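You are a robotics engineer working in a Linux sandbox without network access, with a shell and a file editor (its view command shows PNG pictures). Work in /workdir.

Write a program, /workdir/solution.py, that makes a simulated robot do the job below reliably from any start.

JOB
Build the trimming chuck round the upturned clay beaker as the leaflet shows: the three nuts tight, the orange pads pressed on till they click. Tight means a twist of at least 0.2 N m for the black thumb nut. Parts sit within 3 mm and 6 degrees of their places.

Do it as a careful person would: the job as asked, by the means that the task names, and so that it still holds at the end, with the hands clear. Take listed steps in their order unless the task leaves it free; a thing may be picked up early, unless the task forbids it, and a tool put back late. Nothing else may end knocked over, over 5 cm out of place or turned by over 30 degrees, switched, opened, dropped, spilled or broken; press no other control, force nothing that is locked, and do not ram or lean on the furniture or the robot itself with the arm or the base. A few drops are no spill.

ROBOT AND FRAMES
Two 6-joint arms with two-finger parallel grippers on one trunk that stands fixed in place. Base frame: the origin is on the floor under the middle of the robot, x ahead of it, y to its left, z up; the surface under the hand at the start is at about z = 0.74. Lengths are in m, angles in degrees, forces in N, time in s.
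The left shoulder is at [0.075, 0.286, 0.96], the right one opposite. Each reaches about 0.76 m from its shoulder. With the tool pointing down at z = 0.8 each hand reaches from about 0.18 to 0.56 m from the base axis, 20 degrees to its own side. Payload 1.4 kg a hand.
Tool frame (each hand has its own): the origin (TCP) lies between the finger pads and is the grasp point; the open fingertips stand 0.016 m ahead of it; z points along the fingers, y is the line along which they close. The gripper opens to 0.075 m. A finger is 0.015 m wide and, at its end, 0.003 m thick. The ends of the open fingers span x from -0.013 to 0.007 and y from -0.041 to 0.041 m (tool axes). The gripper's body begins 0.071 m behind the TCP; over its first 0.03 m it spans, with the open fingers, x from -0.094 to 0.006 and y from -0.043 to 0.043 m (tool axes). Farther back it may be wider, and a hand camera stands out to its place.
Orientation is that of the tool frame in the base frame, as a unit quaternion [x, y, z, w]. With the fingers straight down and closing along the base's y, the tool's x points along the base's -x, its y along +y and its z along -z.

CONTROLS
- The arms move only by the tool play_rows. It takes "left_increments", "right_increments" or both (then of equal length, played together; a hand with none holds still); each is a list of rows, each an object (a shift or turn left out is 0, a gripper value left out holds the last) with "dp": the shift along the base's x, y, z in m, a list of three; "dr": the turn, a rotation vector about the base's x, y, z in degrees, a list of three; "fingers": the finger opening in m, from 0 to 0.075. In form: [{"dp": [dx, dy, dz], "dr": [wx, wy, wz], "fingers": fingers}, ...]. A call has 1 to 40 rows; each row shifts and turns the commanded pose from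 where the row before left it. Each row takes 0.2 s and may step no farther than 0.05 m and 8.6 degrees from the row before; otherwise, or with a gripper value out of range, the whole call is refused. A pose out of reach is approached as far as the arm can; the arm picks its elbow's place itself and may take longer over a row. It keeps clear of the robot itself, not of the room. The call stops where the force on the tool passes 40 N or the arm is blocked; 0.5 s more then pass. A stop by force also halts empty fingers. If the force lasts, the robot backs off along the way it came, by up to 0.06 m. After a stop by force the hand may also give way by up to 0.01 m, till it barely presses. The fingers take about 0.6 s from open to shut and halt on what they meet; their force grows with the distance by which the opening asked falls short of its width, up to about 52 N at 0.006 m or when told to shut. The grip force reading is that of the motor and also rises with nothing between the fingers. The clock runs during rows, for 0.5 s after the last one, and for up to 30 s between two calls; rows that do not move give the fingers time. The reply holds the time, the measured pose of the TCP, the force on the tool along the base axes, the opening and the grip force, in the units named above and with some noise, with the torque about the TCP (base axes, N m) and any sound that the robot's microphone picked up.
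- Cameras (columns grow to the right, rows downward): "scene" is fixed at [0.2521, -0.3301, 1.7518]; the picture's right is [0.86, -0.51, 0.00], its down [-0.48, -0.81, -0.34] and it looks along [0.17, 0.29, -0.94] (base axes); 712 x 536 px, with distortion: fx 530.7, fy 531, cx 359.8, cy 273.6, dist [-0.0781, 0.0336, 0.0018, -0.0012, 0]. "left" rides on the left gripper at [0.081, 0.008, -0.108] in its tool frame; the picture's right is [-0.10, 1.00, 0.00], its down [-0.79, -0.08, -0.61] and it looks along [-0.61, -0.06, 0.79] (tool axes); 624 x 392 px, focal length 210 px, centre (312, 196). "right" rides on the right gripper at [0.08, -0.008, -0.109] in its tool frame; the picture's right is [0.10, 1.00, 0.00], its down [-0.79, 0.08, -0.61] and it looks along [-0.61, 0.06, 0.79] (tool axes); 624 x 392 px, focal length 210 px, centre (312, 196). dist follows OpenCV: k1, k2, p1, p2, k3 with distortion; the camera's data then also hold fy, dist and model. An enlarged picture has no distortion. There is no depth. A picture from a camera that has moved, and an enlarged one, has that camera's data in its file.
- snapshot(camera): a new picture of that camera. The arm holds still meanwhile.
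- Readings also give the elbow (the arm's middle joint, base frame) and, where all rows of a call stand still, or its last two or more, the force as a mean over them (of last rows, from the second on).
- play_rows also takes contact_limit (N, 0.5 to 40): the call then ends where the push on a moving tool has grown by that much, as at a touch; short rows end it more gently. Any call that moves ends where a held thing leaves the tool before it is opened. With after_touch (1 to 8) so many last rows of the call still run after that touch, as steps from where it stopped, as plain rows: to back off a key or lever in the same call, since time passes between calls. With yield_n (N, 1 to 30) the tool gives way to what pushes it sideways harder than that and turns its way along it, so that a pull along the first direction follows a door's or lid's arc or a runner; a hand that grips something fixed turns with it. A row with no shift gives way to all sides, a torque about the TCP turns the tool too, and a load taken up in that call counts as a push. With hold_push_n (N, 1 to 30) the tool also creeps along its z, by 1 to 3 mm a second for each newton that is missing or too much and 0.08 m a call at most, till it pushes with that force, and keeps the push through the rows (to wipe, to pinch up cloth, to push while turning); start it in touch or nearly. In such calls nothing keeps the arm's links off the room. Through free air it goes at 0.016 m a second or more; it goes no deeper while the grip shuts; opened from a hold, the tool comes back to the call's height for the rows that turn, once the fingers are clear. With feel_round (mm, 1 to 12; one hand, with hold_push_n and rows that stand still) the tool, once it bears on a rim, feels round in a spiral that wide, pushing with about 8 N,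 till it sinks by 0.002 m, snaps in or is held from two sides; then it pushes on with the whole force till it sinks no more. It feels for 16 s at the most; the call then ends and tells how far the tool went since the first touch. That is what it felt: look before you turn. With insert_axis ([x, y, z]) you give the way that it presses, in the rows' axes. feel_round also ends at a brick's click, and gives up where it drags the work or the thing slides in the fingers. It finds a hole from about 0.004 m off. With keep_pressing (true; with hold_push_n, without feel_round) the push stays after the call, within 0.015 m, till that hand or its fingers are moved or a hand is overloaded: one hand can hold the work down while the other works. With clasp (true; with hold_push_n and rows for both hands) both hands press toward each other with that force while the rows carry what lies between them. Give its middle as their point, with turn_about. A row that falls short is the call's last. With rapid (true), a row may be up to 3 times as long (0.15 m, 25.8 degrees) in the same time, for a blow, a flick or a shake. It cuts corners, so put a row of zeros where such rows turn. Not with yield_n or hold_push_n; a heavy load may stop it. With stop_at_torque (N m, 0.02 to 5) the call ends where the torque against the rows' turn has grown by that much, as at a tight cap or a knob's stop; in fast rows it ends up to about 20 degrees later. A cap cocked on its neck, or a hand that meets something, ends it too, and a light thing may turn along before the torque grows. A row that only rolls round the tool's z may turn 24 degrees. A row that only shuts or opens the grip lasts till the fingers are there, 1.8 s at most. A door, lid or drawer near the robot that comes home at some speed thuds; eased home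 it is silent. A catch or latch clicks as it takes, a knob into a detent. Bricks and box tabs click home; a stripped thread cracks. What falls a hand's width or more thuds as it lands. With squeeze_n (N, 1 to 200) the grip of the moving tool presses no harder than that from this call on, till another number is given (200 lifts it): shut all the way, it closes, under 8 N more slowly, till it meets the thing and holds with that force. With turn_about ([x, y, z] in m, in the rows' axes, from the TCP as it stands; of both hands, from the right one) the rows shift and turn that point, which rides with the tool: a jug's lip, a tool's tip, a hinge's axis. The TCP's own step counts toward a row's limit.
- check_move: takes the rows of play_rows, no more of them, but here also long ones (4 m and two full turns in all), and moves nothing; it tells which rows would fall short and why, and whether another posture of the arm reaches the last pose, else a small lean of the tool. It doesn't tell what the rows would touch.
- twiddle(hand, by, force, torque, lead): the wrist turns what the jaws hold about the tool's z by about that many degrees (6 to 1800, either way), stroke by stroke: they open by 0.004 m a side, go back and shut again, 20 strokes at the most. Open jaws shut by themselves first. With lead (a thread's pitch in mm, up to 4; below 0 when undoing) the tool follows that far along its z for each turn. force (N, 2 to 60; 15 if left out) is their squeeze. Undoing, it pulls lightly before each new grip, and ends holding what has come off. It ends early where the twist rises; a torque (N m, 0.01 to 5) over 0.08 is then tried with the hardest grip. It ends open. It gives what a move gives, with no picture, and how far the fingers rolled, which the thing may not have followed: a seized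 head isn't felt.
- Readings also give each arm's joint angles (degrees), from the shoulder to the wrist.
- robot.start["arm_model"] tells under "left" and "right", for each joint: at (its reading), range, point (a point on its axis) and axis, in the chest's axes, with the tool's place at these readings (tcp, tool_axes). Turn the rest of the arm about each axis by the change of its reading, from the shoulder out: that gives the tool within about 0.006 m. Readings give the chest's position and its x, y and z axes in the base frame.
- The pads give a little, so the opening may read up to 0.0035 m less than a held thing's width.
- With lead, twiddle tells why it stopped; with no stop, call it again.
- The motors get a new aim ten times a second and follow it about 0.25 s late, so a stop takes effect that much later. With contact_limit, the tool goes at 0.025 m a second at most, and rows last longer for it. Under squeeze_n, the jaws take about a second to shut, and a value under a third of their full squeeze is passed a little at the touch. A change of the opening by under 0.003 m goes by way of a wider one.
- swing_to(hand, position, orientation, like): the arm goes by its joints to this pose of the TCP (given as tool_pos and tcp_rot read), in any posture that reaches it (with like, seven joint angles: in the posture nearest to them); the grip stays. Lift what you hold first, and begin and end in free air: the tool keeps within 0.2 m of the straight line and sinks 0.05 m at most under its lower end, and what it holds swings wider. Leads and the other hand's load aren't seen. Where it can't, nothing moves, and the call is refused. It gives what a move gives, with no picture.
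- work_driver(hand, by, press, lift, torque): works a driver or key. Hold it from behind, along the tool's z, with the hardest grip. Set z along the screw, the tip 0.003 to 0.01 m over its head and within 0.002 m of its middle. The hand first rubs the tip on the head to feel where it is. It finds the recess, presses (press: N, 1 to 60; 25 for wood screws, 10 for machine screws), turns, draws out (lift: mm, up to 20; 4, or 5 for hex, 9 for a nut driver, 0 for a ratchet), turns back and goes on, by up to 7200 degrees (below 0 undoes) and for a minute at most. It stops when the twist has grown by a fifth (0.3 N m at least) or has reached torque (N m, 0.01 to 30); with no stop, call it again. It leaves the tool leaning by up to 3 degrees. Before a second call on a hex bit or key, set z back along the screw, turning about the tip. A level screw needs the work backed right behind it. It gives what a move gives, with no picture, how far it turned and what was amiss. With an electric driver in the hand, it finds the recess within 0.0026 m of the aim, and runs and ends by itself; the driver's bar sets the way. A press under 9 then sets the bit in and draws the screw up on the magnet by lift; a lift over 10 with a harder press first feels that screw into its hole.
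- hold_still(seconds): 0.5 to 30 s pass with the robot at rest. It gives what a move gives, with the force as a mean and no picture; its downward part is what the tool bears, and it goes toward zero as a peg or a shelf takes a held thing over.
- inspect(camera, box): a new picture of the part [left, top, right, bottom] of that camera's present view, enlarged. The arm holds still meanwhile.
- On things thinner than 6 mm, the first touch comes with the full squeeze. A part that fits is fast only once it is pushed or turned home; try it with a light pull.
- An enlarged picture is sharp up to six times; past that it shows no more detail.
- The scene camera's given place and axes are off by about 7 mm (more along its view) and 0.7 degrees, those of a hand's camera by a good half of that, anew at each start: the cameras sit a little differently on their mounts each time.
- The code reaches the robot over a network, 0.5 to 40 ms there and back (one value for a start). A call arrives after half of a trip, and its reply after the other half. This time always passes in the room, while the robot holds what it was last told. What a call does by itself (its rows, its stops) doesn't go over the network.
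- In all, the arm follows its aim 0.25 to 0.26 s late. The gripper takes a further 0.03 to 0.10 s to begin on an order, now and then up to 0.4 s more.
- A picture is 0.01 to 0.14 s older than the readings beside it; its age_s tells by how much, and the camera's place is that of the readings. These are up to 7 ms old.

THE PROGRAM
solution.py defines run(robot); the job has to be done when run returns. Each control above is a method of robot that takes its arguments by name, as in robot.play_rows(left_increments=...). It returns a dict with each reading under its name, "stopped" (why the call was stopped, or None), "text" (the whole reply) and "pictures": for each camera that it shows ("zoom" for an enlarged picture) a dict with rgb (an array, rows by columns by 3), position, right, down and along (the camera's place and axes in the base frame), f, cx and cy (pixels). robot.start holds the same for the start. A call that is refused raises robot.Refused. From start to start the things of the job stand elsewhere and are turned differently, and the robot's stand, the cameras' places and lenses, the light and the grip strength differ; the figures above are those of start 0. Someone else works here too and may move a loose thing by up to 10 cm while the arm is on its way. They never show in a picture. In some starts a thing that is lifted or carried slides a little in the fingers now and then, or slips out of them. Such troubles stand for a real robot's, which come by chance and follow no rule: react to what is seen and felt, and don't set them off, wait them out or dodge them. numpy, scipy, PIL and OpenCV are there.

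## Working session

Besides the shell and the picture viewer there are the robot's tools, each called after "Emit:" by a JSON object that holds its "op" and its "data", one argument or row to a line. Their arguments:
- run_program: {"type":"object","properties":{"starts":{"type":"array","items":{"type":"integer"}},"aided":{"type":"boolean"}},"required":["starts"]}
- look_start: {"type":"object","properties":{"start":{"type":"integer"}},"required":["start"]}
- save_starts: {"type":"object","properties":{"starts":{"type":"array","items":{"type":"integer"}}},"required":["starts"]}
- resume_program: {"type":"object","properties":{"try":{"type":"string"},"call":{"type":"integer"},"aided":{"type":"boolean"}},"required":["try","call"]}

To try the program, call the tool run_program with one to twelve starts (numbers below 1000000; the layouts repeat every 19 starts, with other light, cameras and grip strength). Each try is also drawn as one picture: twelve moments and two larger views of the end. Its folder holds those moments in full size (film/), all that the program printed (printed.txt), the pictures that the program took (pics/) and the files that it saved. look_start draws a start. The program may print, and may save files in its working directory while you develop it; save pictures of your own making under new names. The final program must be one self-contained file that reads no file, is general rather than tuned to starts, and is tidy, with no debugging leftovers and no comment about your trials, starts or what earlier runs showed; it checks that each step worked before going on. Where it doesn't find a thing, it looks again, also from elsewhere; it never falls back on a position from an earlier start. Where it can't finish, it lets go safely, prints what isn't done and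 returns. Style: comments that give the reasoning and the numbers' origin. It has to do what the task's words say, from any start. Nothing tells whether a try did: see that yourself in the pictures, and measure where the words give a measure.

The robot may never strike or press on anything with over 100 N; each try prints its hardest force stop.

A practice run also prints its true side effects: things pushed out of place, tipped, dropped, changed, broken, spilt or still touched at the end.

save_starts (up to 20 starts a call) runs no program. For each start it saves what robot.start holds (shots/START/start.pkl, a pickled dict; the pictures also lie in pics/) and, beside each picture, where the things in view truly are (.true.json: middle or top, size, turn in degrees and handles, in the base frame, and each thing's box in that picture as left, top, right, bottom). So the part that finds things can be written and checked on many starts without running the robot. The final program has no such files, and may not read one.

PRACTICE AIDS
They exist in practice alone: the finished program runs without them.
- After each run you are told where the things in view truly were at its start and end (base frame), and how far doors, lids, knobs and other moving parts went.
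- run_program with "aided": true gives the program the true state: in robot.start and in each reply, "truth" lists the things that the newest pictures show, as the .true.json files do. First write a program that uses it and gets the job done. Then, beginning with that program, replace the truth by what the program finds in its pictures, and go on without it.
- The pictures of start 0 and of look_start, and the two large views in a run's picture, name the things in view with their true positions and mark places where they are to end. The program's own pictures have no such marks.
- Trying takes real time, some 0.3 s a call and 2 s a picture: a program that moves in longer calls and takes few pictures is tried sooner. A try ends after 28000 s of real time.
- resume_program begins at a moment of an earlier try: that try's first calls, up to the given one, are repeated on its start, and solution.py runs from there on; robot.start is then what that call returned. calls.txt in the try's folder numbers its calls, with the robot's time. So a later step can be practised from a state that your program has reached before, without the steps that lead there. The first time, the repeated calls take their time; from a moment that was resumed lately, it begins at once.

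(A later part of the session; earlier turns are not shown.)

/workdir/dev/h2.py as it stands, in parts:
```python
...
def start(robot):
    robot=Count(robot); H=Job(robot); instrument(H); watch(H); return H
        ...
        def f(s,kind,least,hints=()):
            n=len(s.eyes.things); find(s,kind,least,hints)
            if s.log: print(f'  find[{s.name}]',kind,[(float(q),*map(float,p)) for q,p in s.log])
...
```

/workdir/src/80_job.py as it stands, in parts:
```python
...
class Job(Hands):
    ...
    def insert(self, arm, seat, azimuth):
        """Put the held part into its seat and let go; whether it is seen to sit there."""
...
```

```bash
cd /workdir; cat src/80_job.py; cat dev/h2.py; cat dev/h.py; cat dev/lib.py
```

```text
# ---------------------------------------------------------------- the chuck

# The leaflet's steps 2 to 9, in its order. For each kind of part: what guides it, the middle
# of the mouth (stud's tip, hole, ...) on that guide, and the heights over the plate's face
# of that mouth and of the part's underside when it is home.
STEPS = {
    "slider": ("plate", (STUD_CIRCLE, 0, STUD_HEIGHT), STUD_HEIGHT, 0.0),
    "nut": ("plate", (STUD_CIRCLE, 0, STUD_HEIGHT), STUD_HEIGHT, SLIDER_BAR),
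    "pin": ("plate", (0, 0, 0), 0.0, -PIN_HOLE),
    "cone": ("pin", (0, 0, 46 * MM), 46 * MM - PIN_HOLE, 0.0),
    "beaker": ("cone", (0, 0, 10 * MM), 46 * MM - PIN_HOLE, 0.0),
    "rod": ("slider", (0, 0, SOCKET_MOUTH), SOCKET_MOUTH, SOCKET_FLOOR),
    "pad": ("rod", (0, 0, 72 * MM), SOCKET_FLOOR + 72 * MM, SOCKET_FLOOR + ROD_COLLAR),
    "spinner": ("beaker", (0, 0, 105 * MM), 105 * MM, 105 * MM),
}
PLAY = doubt(0.7, 1)        # how much a fitted part can shift and rock in its seat
THREAD_PITCH = 1 * MM
TIGHT = 0.45                # N m; twice what is asked leaves room for error in the reading


class Seat:
    """One place in the chuck and the part that sits there."""

    def __init__(self, kind, slot, guide):
        self.kind, self.slot, self.guide = kind, slot, guide
        self.thing, self.done = None, False
        self.point, mouth, self.level = STEPS[kind][1:]
        self.depth = mouth - self.level
        # A nut only drops as far as the start of its thread, some 7 mm short of home.
        self.home = 9 * MM if kind == "nut" else 2.3 * MM

    def __str__(self):
        return self.kind + (f" {self.slot + 1}" if KIT[self.kind] > 1 else "")

    @property
    def mouth(self):
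        """The frame of the mouth, upright, where the guide was last seen."""
        guide = self.guide.thing
        pose = guide.pose @ SLOTS[self.slot] if guide.kind == "plate" else guide.pose
        x, y, _ = carry(pose, self.point)
        return upright(x, y, PLATE_FACE + self.level + self.depth, heading(pose))

    @property
    def goal(self):
        return self.mouth @ frame((-SLIDER_SPAN if self.kind == "slider" else 0, 0, -self.depth))

    def offset(self, pose):
        """How far a part at that pose is to the side of the mouth's axis, and above home."""
        hole = pose @ frame((SLIDER_SPAN if self.kind == "slider" else 0, 0, 0))
        return apart(hole, self.mouth), pose[2, 3] - self.goal[2, 3]

    def holds(self, pose):
        """Whether a part at that pose is home, with margin on the 3 mm and 6 degrees allowed."""
        aside, above = self.offset(pose)
        return aside < (1.6 if self.kind == "spinner" else 2.8) * MM and above < self.home and tilt(pose) < 4.5 * DEG


class Job(Hands):
    """Builds the chuck seat by seat, and takes stock afresh whenever something goes wrong."""

    def __init__(self, robot):
        super().__init__(robot)
        self.base = Seat.__new__(Seat)
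        self.seats = []
        for kind, (guide, *_) in STEPS.items():
            guides = [seat for seat in self.seats if seat.kind == guide] or [self.base]
            self.seats += [Seat(kind, slot, guides[slot % len(guides)]) for slot in range(KIT[kind])]

    def next_seat(self):
        """The open seat of the earliest step; the farthest first, lest near parts bar the way."""
        waiting = [seat for seat in self.seats if not seat.done]
        return max((seat for seat in waiting if seat.kind == waiting[0].kind), default=None,
                   key=lambda seat: min(arm.bearing(seat.mouth[:3, 3])[1] for arm in self.arms))

    def fill(self, seat):
        """Fetch a part for a seat, by as many carries as it takes, and put it in."""
        things = self.loose(seat.kind)
        if not things:
            raise Trouble(f"no loose {seat.kind} is to be seen")
        seat.thing = next((thing for thing in things if seat.holds(thing.pose)), None)
        for _ in range(6):
            if seat.thing:
                seat.thing.fitted, seat.thing.spread = True, PLAY
                return
            goal = seat.goal
            plan, thing = min(((self.plan(thing, goal), thing) for thing in things), key=lambda p: p[0][0])
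            cost, arm, pitch, (taken, placed), pose = plan
            print("plan", seat, round(cost, 2), arm.side, round(pitch / DEG), round(taken / DEG), round(placed / DEG), thing.place, pose[:3, 3])  # DEV
            if not np.isfinite(cost):
                raise Trouble(f"no hand can take the {seat.kind}")
            things = [thing]
            self.pick(arm, thing, taken, pitch)
            if pose is not goal:
                self.set_down(arm, pose, placed)
            elif self.insert(arm, seat, placed):
                seat.thing = thing
        raise Trouble(f"the {seat} will not sit")

    def insert(self, arm, seat, azimuth):
        """Put the held part into its seat and let go; whether it is seen to sit there."""
        thing, guide = arm.held, seat.guide.thing
        self.travel(arm, self.holding(arm, seat.goal, azimuth, seat.depth + 15 * MM))
        centre = seat.mouth[:3, 3]
        lowest = self.holding(arm, seat.goal, azimuth)
        self.make_room(arm, [lowest])
        cameras = arm, self.take_post(arm, centre, lowest)
        self.look([self.plate], centre, 0.1, *cameras)
        self.check_hold(arm, cameras[1])

        def see():
            if guide.spread is not None:
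                guide.spread = PLAY
            if not self.look([thing], centre, max(thing.shape.reach, 25 * MM), *cameras):
                self.check_hold(arm, cameras[1])
            print("   at", np.round(np.array(seat.offset(thing.pose)) / MM, 1), round(tilt(thing.pose) / DEG, 1), "lag", np.round(arm.lag[:3] / MM, 1))  # DEV
            return seat.offset(thing.pose)

        for stir in np.array([2.5, 3, 3.5, 4, 4.5]) * MM:
            for _ in range(3):
                arm.glide(self.holding(arm, seat.goal, azimuth, seat.depth + 3 * MM))
                if see()[0] < 1.0 * MM:
                    break
            self.work_in(arm, seat, azimuth, stir)
            arm.grip_spread = arm.grip_spread + doubt(1, 1)     # a push may shift it in the grip
            aside, above = see()
            if above < seat.home and (seat.depth > 0 or aside < 1.3 * MM):
                break
        else:
            raise Trouble(f"the {seat} will not go in")
        if seat.kind == "pad":
            self.click(arm, seat, azimuth)
        self.let_go(arm)
        self.find_again(thing, 10 * MM, *cameras)
        print("   final", seat, np.round(np.array(seat.offset(thing.pose)) / MM, 1), round(tilt(thing.pose) / DEG, 1))  # DEV
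        return seat.holds(thing.pose)

    def work_in(self, arm, seat, azimuth, stir):
        """Lower the part; where it catches on a rim, stir it under a light push and go on."""
        goal = seat.goal
        for _ in range(3):
            height = self.lower(arm, goal, azimuth, -6 * MM, leg=(4 if seat.depth else 2) * MM)
            print("   lowered", round(height / MM, 1), np.round(arm.lag[:3] / MM, 1))  # DEV
            if height < seat.home or not seat.depth:
                return
            poses = []
            for share in np.r_[np.linspace(0.3, 1, 20), 0]:     # two and a half widening rounds
                angle = 22 * share
                pose = shifted(goal, share * stir * np.array([np.cos(angle), np.sin(angle), 0]))
                if seat.kind == "slider":   # it must also find its way between the rails
                    pivot = frame((SLIDER_SPAN, 0, 0))
                    pose = pose @ pivot @ upright(0, 0, 0, share * 2.5 * DEG * np.sin(angle / 2)) @ inverse(pivot)
                poses.append(self.holding(arm, pose, azimuth, height - 2.5 * MM))
            arm.reach_for(poses)
            if (arm.pose @ arm.grip)[2, 3] - goal[2, 3] > height - 1.2 * MM:
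                return

    def click(self, arm, seat, azimuth):
        """Press a pad on until it has been heard to click; 14 mm of lag is about 20 N."""
        for give in np.array([5, 8, 11, 14]) * MM:
            self.lower(arm, seat.goal, azimuth, -20 * MM, leg=3 * MM, give=give)
            print("   press", np.round(arm.lag[:3] / MM, 1), arm.force, arm.heard)  # DEV
            if "snap" in arm.heard or "click" in arm.heard:
                return
        raise Trouble(f"the {seat} did not click")

    # ------------------------------------------------------------ nuts

    def strokes(self, nut):
        """The arm, pitch and run of azimuths (falling: clockwise) that turn a nut the most."""
        relief, best = self.relief(nut), (0, None)
        for arm in self.arms:
            tables = [grip_costs(arm, "nut", nut.place + UP * rise, relief, RELEASE, 4 * MM)
                      for rise in (0, PLATE_FACE + SLIDER_BAR - nut.place[2])]
            ahead = round(arm.bearing(nut.place)[0] / TURN_STEP)
            turns = np.arange(ahead + 17, ahead - 18, -1)   # wider strokes would miss the axis
            for pitch, costs in zip(PITCHES, np.maximum(*tables)):
                costs = costs[turns % len(AZIMUTHS)]
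                runs, count = ndimage.label(np.isfinite(costs))
                for run in (runs == i + 1 for i in range(count)):
                    worth = (run.sum() - 1) / (4 + costs[run].mean())
                    if worth > best[0]:
                        best = worth, (arm, pitch, turns[run] * TURN_STEP)
        if best[1] is None:
            raise Trouble("no hand can turn the nut")
        return best[1]

    def tighten(self, seat):
        """Run a nut down its stud, turning the leaning hand about the stud's axis, and seat it."""
        nut = seat.thing
        arm, pitch, azimuths = self.strokes(nut)
        print("strokes", arm.side, round(pitch / DEG), np.round(azimuths[[0, -1]] / DEG))  # DEV
        opening, sweep_angle = open_for("nut", RELEASE), azimuths[0] - azimuths[-1]
        wanted = np.linspace(azimuths[0], azimuths[-1], int(sweep_angle / (8 * DEG)) + 2)
        frictions = []

        def grip(azimuth, height):
            return grip_pose("nut", raised(seat.goal, height), azimuth, pitch)

        self.straddle(arm, nut, azimuths[-1], pitch, RELEASE)
        self.make_room(arm, [grip(azimuth, 0) for azimuth in wanted])
        for stroke in range(int(12 * 2 * np.pi / sweep_angle)):     # six or seven turns are due
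            height = seat.offset(nut.pose)[1]
            back = [azimuth for azimuth in wanted[::-1] if wrap(azimuth - azimuth_of(arm.pose)) > 0]
            arm.follow([grip(azimuth, height) for azimuth in [*back, wanted[0]]])
            nut.spread = doubt((0.4, 0.4, 1), 0.7)
            if stroke % 3 == 0:
                self.find_again(nut, 15 * MM, arm)
                height = seat.offset(nut.pose)[1]
            arm.set_fingers(0.0)
            if abs(arm.opening - GRIPS["nut"][0] * MM) > 4.5 * MM:
                raise Trouble("the fingers missed the nut")
            # A push of 3 N starts the thread; after that the hand only follows its lead.
            height -= 1.5 * MM if height > 4.5 * MM else 0
            leads = (wanted[0] - wanted) / (2 * np.pi) * THREAD_PITCH
            free = arm.reach_for([grip(a, height - lead) for a, lead in zip(wanted, leads)], stop_at_torque=0.3)
            friction = np.clip(np.median(frictions or [0]), 0, 0.3)
            print("   stroke", stroke, round(height / MM, 1), free, arm.torque, np.round(arm.lag / [MM, MM, MM, DEG, DEG, DEG], 1))  # DEV
            if free:
                frictions.append(arm.torque[2])
            azimuth, twists = azimuth_of(arm.pose), [arm.torque[2] - friction]
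            while not free and twists[-1] < TIGHT and wrap(azimuth - wanted[-1]) > 0:
                azimuth -= 5 * DEG
                arm.reach_for([grip(azimuth, height)] * 2)
                twists.append(arm.torque[2] - friction)
                print("      twist", round(twists[-1], 2), np.round(arm.lag[5] / DEG, 1))  # DEV
            arm.play([arm.reading] * 2) if not free else None
            arm.set_fingers(opening)
            nut.pose = raised(nut.pose, -leads[-1] if free else 0)
            # A weak grip slides round the nut before the full twist is reached.
            if max(twists) >= TIGHT or sum(twist > 0.3 for twist in twists) >= 5:
                break
        else:
            raise Trouble(f"{seat} does not come tight")
        self.rise_from(arm, nut)
        self.find_again(nut, 15 * MM, arm)
        print("   tight at", np.round(np.array(seat.offset(nut.pose)) / MM, 1))  # DEV
        if seat.offset(nut.pose)[1] > 2.5 * MM:
            raise Trouble(f"{seat} binds before it is down")

    # ------------------------------------------------------------ the whole

    def free_hands(self):
        """After a mishap: put down what is still held, open the fingers and lift them clear."""
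        for arm in self.arms:
            thing = arm.held
            if thing:
                arm.set_fingers(0.0)
                if arm.opening < (GRIPS[thing.kind][0] - 5) * MM:
                    arm.held = None
            if arm.held is None:
                arm.set_fingers(min(arm.opening + 2 * RELEASE, WIDE_OPEN), squeeze_n=200)
            arm.reach_for(between(arm.pose, pulled_in(arm, [raised(arm.pose, 35 * MM)], 4 * MM)[0], 6 * MM))
            if arm.held:
                self.put_aside(arm)

    def put_aside(self, arm):
        raise NotImplementedError

    def build(self):
        self.survey()
        self.base.thing = self.plate
        mishaps = 0
        while seat := self.next_seat():
            try:
                if seat.thing is None:
                    for arm in self.arms:
                        arm.heard = ""
                    self.fill(seat)
                if seat.kind == "nut":
                    self.tighten(seat)
                seat.done = True
            except Trouble as trouble:
                print(f"{seat}: {trouble}")
                mishaps += 1
                if mishaps > 3:
                    raise
                self.free_hands()
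                self.survey()
        for arm in self.arms:
            self.travel(arm, self.aloft(arm))
"""dev runner: real Job with logging"""
from h import *
import h, traceback
h.KEEP=False
def start(robot):
    robot=Count(robot); H=Job(robot); instrument(H); watch(H); return H
def watch(H):
    import lib
    find=Overview.find
    if not hasattr(Overview,'_w'):
        Overview._w=1
        def f(s,kind,least,hints=()):
            n=len(s.eyes.things); find(s,kind,least,hints)
            if s.log: print(f'  find[{s.name}]',kind,[(float(q),*map(float,p)) for q,p in s.log])
        Overview.find=f
        sv=Hands.survey
        def g(s):
            sv(s); n=s.robot.n
            rel=s.relief().layers[0].reshape(Relief.CELLS)
            cv2.imwrite(f'M{n:04d}.png',cv2.applyColorMap(((rel-TABLE)/0.2*255).clip(0,255).astype(np.uint8),cv2.COLORMAP_JET)[130:620,130:830][::-1,::-1])
            print('MISSING',{k:n-sum(t.kind==k for t in s.things) for k,n in KIT.items() if sum(t.kind==k for t in s.things)<n},'cal',[show6(gap(a.mount,a.given_mount))[:3] for a in s.arms])
        Hands.survey=g
        ns=Job.next_seat
        def nx(s):
            seat=ns(s); print('=====',seat,'call',s.robot.n,'t',s.robot.last['time_s'])
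            if seat: save(s,f's_{tag()}_{s.robot.n}')
            return seat
        Job.next_seat=nx
def tag(): return os.path.basename(os.getcwd())
"""dev harness: builds state from truth, logs overlays"""
import sys,os,time; sys.path.insert(0,'/workdir/dev')
from lib import *
KIND={'chuck plate':'plate','centre pin':'pin','centring cone':'cone','leather-hard beaker':'beaker','trimming spinner':'spinner','chuck slider':'slider','chuck rod':'rod','black thumb nut':'nut','chuck pad':'pad'}
def from_truth(t):
    k=KIND[t['name']]; x,y,_=t['centre']; yaw=t['yaw']*DEG
    if k=='plate':
        th=Thing(k,upright(x,y,PLATE_FACE,yaw+90*DEG)); th.fitted=True; return th
    p=upright(x,y,t['foot_top_z'][0],yaw)
    if k=='slider': p=p@frame((-0.0228,0,0))
    return Thing(k,p,STANDING)
class Count:
    def __init__(s,r,n=0): s._r=r; s.n=n; s.start=r.start; s.Refused=r.Refused; s.last=None; s.truth=None
    def __getattr__(s,k):
        f=getattr(s._r,k)
        def g(**a):
            s.n+=1; r=f(**a); s.last=r
            if 'truth' in r: s.truth=r['truth']
            return r
        return g
def overlay(eyes,name):
    ims=[draw(list(g.values())) for g in eyes.last[0] if g]
    if ims: tile(ims,2,name+'.jpg')
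def extra(text): return [l for l in text.split('\n') if l and not l.startswith(('left_','right_','chest','time_s','truth')) and 'joints allow' not in l]
KEEP=True
def devhands(robot,start,cls=None):
    robot=Count(robot); H=(cls or Hands)(robot)
    H.things+=[from_truth(t) for t in json.load(open(f'/workdir/shots/{start}/pics/000_scene.true.json'))['things'] if t['name'] in KIND]
    instrument(H); return H
def instrument(H):
    robot=H.robot
    study=H.eyes.study
    def st(P,wanted,*a,**k):
        old=[a_.pose for a_ in H.arms]; ot=[t.pose for t in wanted]; sh=study(P,wanted,*a,**k)
        print(f'[{robot.n}] look',{k.kind:v and round(v,2) for k,v in sh.items()},*[f'{a_.side[0]}d{show6(gap(a_.pose,o))}' for a_,o in zip(H.arms,old) if any(p.arm is a_ for p in P)],*[f'{t.kind}d{show6(gap(t.pose,o))}' for t,o in zip(wanted,ot) if t.kind!='plate'])
        overlay(H.eyes,'L%04d'%robot.n)
        if KEEP: pickle.dump([[(s.picture.rgb,s.picture.f,s.picture.centre,s.camera.pose,t.kind,id(t),s.thing.pose,[([c.points for c in b[0]],b[1],b[2]) for b in s.blockers()]) for t,s in g.items()] for g in H.eyes.last[0]],open('K%04d.pkl'%robot.n,'wb'))
        return sh
    H.eyes.study=st
def save(H,name):
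    r=H.robot; st=H.eyes.__dict__.pop('study',None); last=H.eyes.__dict__.pop('last',None)
    class P(pickle.Pickler):
        def persistent_id(s,o): return 'robot' if o is r else None
    P(open(f'/workdir/tmp/{name}.pkl','wb')).dump((H,r.n)); H.eyes.study=st; H.eyes.last=last; print('SAVED',name,'at call',r.n)
def load(robot,name):
    robot=Count(robot)
    class U(pickle.Unpickler):
        def persistent_load(s,i): return robot
    H,robot.n=U(open(f'/workdir/tmp/{name}.pkl','rb')).load(); instrument(H)
    for t in H.things: t.shape=SHAPES[t.kind]
    return H
def rep(arm,tag,text=''):
    print(f'[{arm.robot.n}]',tag,'lag',show6(gap(arm.reading,arm.command)),'F',arm.force,'T',arm.torque,'w',arm.opening,extra(text))
import glob,pickle,json,sys
for _f in sorted(glob.glob('/workdir/src/*.py')): exec(compile(open(_f).read(),_f,'exec'))
np.set_printoptions(precision=2,suppress=True,linewidth=170)
def loadpic(path):
    d=json.load(open(path.replace('.png','.json'))); d['rgb']=cv2.imread(path)[...,::-1]; return Picture(d)
def draw(sightings,scale=1,img=None):
    p=sightings[0].picture
    im=cv2.resize(p.rgb[...,::-1],None,fx=scale,fy=scale,interpolation=cv2.INTER_CUBIC) if img is None else img
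    for s in sightings:
        s.search(4)
        if not s.count: continue
        miss,tr=s.misses(1.0)
        for q,m,t in zip(s.pixels,miss,tr):
            c=(0,255,0) if abs(m)<1.5 and t>0.02 else (255,0,255)
            x,y=((q+0.5)*scale-0.5).round().astype(int)
            im[y:y+1+(scale>1),x:x+1+(scale>1)]=c
    return im
def tile(ims,cols,path):
    h=max(i.shape[0] for i in ims); w=max(i.shape[1] for i in ims)
    T=[np.pad(i,((0,h-i.shape[0]),(0,w-i.shape[1]),(0,0))) for i in ims]
    while len(T)%cols: T.append(np.zeros((h,w,3),np.uint8))
    cv2.imwrite(path,np.vstack([np.hstack(T[i:i+cols]) for i in range(0,len(T),cols)]))
def show6(v): return np.r_[v[:3]*1000,v[3:]/DEG].round(2)
```

Emit:
{"op": "run_program", "data": {
  "starts": [0]
}}

```text
start 0: the program crashed; ended at 33 s after 60 calls; force stops 0; side effects: none; picture: runs/021_start0/film.png
truly, at the start (base frame, m): chuck plate middle [0.513, -0.115, 0.77], turned -90.0 degrees; centre pin middle [0.598, -0.263, 0.763], turned 0.0 degrees; centring cone middle [0.519, -0.387, 0.752], turned 78.0 degrees; leather-hard beaker middle [0.29, -0.29, 0.792], turned 79.0 degrees; trimming spinner middle [0.656, -0.302, 0.749], turned 128.0 degrees; chuck slider middle [0.682, -0.15, 0.751], turned -37.0 degrees; chuck rod middle [0.421, -0.349, 0.781], turned -86.0 degrees; chuck slider middle [0.544, 0.112, 0.751], turned -133.0 degrees; chuck rod middle [0.424, -0.393, 0.781], turned -86.0 degrees; chuck slider middle [0.379, 0.211, 0.751], turned 5.0 degrees; chuck rod middle [0.427, -0.437, 0.781], turned -86.0 degrees; black thumb nut middle [0.467, 0.051, 0.747], turned 68.0 degrees; chuck pad middle [0.562, 0.186, 0.749], turned -111.0 degrees; black thumb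 nut middle [0.645, 0.127, 0.747], turned -64.0 degrees; chuck pad middle [0.276, -0.056, 0.749], turned -100.0 degrees; black thumb nut middle [0.367, -0.05, 0.747], turned 24.0 degrees
truly, at the end (base frame, m): chuck plate middle [0.513, -0.115, 0.77], turned -90.0 degrees; centre pin middle [0.598, -0.263, 0.763], turned 0.0 degrees; centring cone middle [0.519, -0.387, 0.752], turned 78.0 degrees; leather-hard beaker middle [0.29, -0.29, 0.792], turned 79.0 degrees; trimming spinner middle [0.656, -0.302, 0.749], turned 128.0 degrees; chuck slider middle [0.682, -0.15, 0.751], turned -37.0 degrees; chuck rod middle [0.421, -0.349, 0.781], turned -86.0 degrees; chuck slider middle [0.544, 0.112, 0.751], turned -133.0 degrees; chuck rod middle [0.424, -0.393, 0.781], turned -86.0 degrees; chuck slider middle [0.379, 0.211, 0.751], turned 5.0 degrees; chuck rod middle [0.427, -0.437, 0.781], turned -86.0 degrees; black thumb nut middle [0.467, 0.051, 0.747], turned 68.0 degrees; chuck pad middle [0.562, 0.186, 0.749], turned -111.0 degrees; black thumb nut middle [0.645, 0.127, 0.747], turned -64.0 degrees; chuck pad middle [0.276, -0.056, 0.749], turned -100.0 degrees; black thumb nut middle [0.367, -0.05, 0.747], turned 24.0 degrees
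/workdir/runs/021_start0
  find[scene] plate [(0.66, 0.508, -0.109)]
[5] look {'plate': 0.65}
  find[scene] rack [(0.92, 0.415, -0.364)]
  find[scene] rod [(0.99, 0.418, -0.388), (0.98, 0.415, -0.343), (0.93, 0.421, -0.432)]
  find[scene] cone [(1.0, 0.512, -0.382)]
  find[scene] slider [(0.92, 0.354, 0.223), (0.85, 0.659, -0.132), (0.83, 0.557, 0.137)]
  find[scene] pad [(0.99, 0.27, -0.045), (0.88, 0.56, 0.195), (0.87, 0.485, 0.286)]
  find[scene] spinner [(0.79, 0.649, -0.298)]
  find[scene] nut [(0.9, 0.362, -0.04), (0.87, 0.643, 0.134), (0.86, 0.464, 0.061)]
  find[scene] pin [(0.83, 0.592, -0.258)]
[47] look {'plate': 0.77} ld[-1.01 14.93 -0.39  0.62  0.89 -1.07]
  find[left] beaker [(0.83, 0.28, -0.278)]
[57] look {'plate': 0.78} rd[-9.8  12.73 -0.18  0.05  0.49 -1.06]
MISSING {} cal [array([-4.75, -0.59, -5.38]), array([-5.51,  4.38,  2.22])]
Traceback (most recent call last):
  File "solution.py", line 5, in run
    H=start(robot); H.build()
                    ~~~~~~~^^
  File "/workdir/src/80_job.py", line 265, in build
    while seat := self.next_seat():
                  ~~~~~~~~~~~~~~^^
  File "/workdir/dev/h2.py", line 25, in nx
    seat=ns(s); print('=====',seat,'call',s.robot.n,'t',s.robot.last['time_s'])
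                                                        ~~~~~~~~~~~~^^^^^^^^^^
KeyError: 'time_s'
```

```bash
cd /workdir; python - <<'E'
import re
s=open('dev/h.py').read()
s=s.replace("s.last=None; s.truth=None","s.last=None; s.truth=None; s.t=0")
s=s.replace("s.n+=1; r=f(**a); s.last=r","s.n+=1; r=f(**a); s.last=r; s.t=r.get('time_s',s.t)")
open('dev/h.py','w').write(s)
s=open('dev/h2.py').read()
s=s.replace("s.robot.last['time_s']","s.robot.t")
s+='''
def go(H,fn):
    """run fn, keeping the chatter in log.txt and printing only its tail"""
    import io,contextlib
    with open('log.txt','w',buffering=1) as f, contextlib.redirect_stdout(f):
        try: fn()
        except BaseException: traceback.print_exc(file=f)
    L=open('log.txt').read().split('\\n')
    print('\\n'.join(l[:170] for l in L if l.startswith('!!')))
    print('\\n'.join(l[:170] for l in L[-6:]))
'''
open('dev/h2.py','w').write(s)
s=open('src/80_job.py').read()
s=s.replace('''print(f"{seat}: {trouble}")''','''print(f"!! {seat}: {trouble}")''')
open('src/80_job.py','w').write(s)
E
cat > solution.py <<'E'
import sys; sys.path.insert(0,'/workdir/dev')
from h2 import *
def run(robot):
    H=start(robot); go(H,H.build)
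E
```

```text
(no output)
```

Emit:
{"op": "run_program", "data": {
  "starts": [0]
}}

```text
start 0: the program ran to its end; ended at 1190 s after 784 calls; force stops 0; side effects: tc rod0 is still touched; picture: runs/022_start0/film.png
truly, at the start (base frame, m): chuck plate middle [0.513, -0.115, 0.77], turned -90.0 degrees; centre pin middle [0.598, -0.263, 0.763], turned 0.0 degrees; centring cone middle [0.519, -0.387, 0.752], turned 78.0 degrees; leather-hard beaker middle [0.29, -0.29, 0.792], turned 79.0 degrees; trimming spinner middle [0.656, -0.302, 0.749], turned 128.0 degrees; chuck slider middle [0.682, -0.15, 0.751], turned -37.0 degrees; chuck rod middle [0.421, -0.349, 0.781], turned -86.0 degrees; chuck slider middle [0.544, 0.112, 0.751], turned -133.0 degrees; chuck rod middle [0.424, -0.393, 0.781], turned -86.0 degrees; chuck slider middle [0.379, 0.211, 0.751], turned 5.0 degrees; chuck rod middle [0.427, -0.437, 0.781], turned -86.0 degrees; black thumb nut middle [0.467, 0.051, 0.747], turned 68.0 degrees; chuck pad middle [0.562, 0.186, 0.749], turned -111.0 degrees; black thumb nut middle [0.645, 0.127, 0.747], turned -64.0 degrees; chuck pad middle [0.276, -0.056, 0.749], turned -100.0 degrees; black thumb nut middle [0.367, -0.05, 0.747], turned 24.0 degrees
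truly, at the end (base frame, m): chuck plate middle [0.513, -0.115, 0.77], turned -90.0 degrees; centring cone middle [0.513, -0.115, 0.788], turned 148.0 degrees; leather-hard beaker middle [0.514, -0.116, 0.828], turned 64.0 degrees; trimming spinner middle [0.656, -0.302, 0.749], turned 128.0 degrees; chuck slider middle [0.477, -0.177, 0.787], turned -121.0 degrees; chuck rod middle [0.422, -0.348, 0.842], turned -86.0 degrees; chuck slider middle [0.477, -0.052, 0.787], turned 120.0 degrees; chuck rod middle [0.424, -0.393, 0.781], turned -86.0 degrees; chuck slider middle [0.586, -0.115, 0.787], turned -1.0 degrees; chuck rod middle [0.427, -0.437, 0.781], turned -86.0 degrees; black thumb nut middle [0.605, -0.115, 0.795], turned 14.0 degrees; chuck pad middle [0.562, 0.186, 0.749], turned -111.0 degrees; black thumb nut middle [0.467, -0.194, 0.795], turned -157.0 degrees; chuck pad middle [0.276, -0.056, 0.749], turned -100.0 degrees; black thumb nut middle [0.467, -0.035, 0.795], turned 12.0 degrees; chuck pad middle [0.486, 0.274, 0.749], turned -22.0 degrees
!! rod 3: the right arm finds no clear way
    self.put_aside(arm)
    ~~~~~~~~~~~~~~^^^^^
  File "/workdir/src/80_job.py", line 259, in put_aside
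    raise NotImplementedError
NotImplementedError
```

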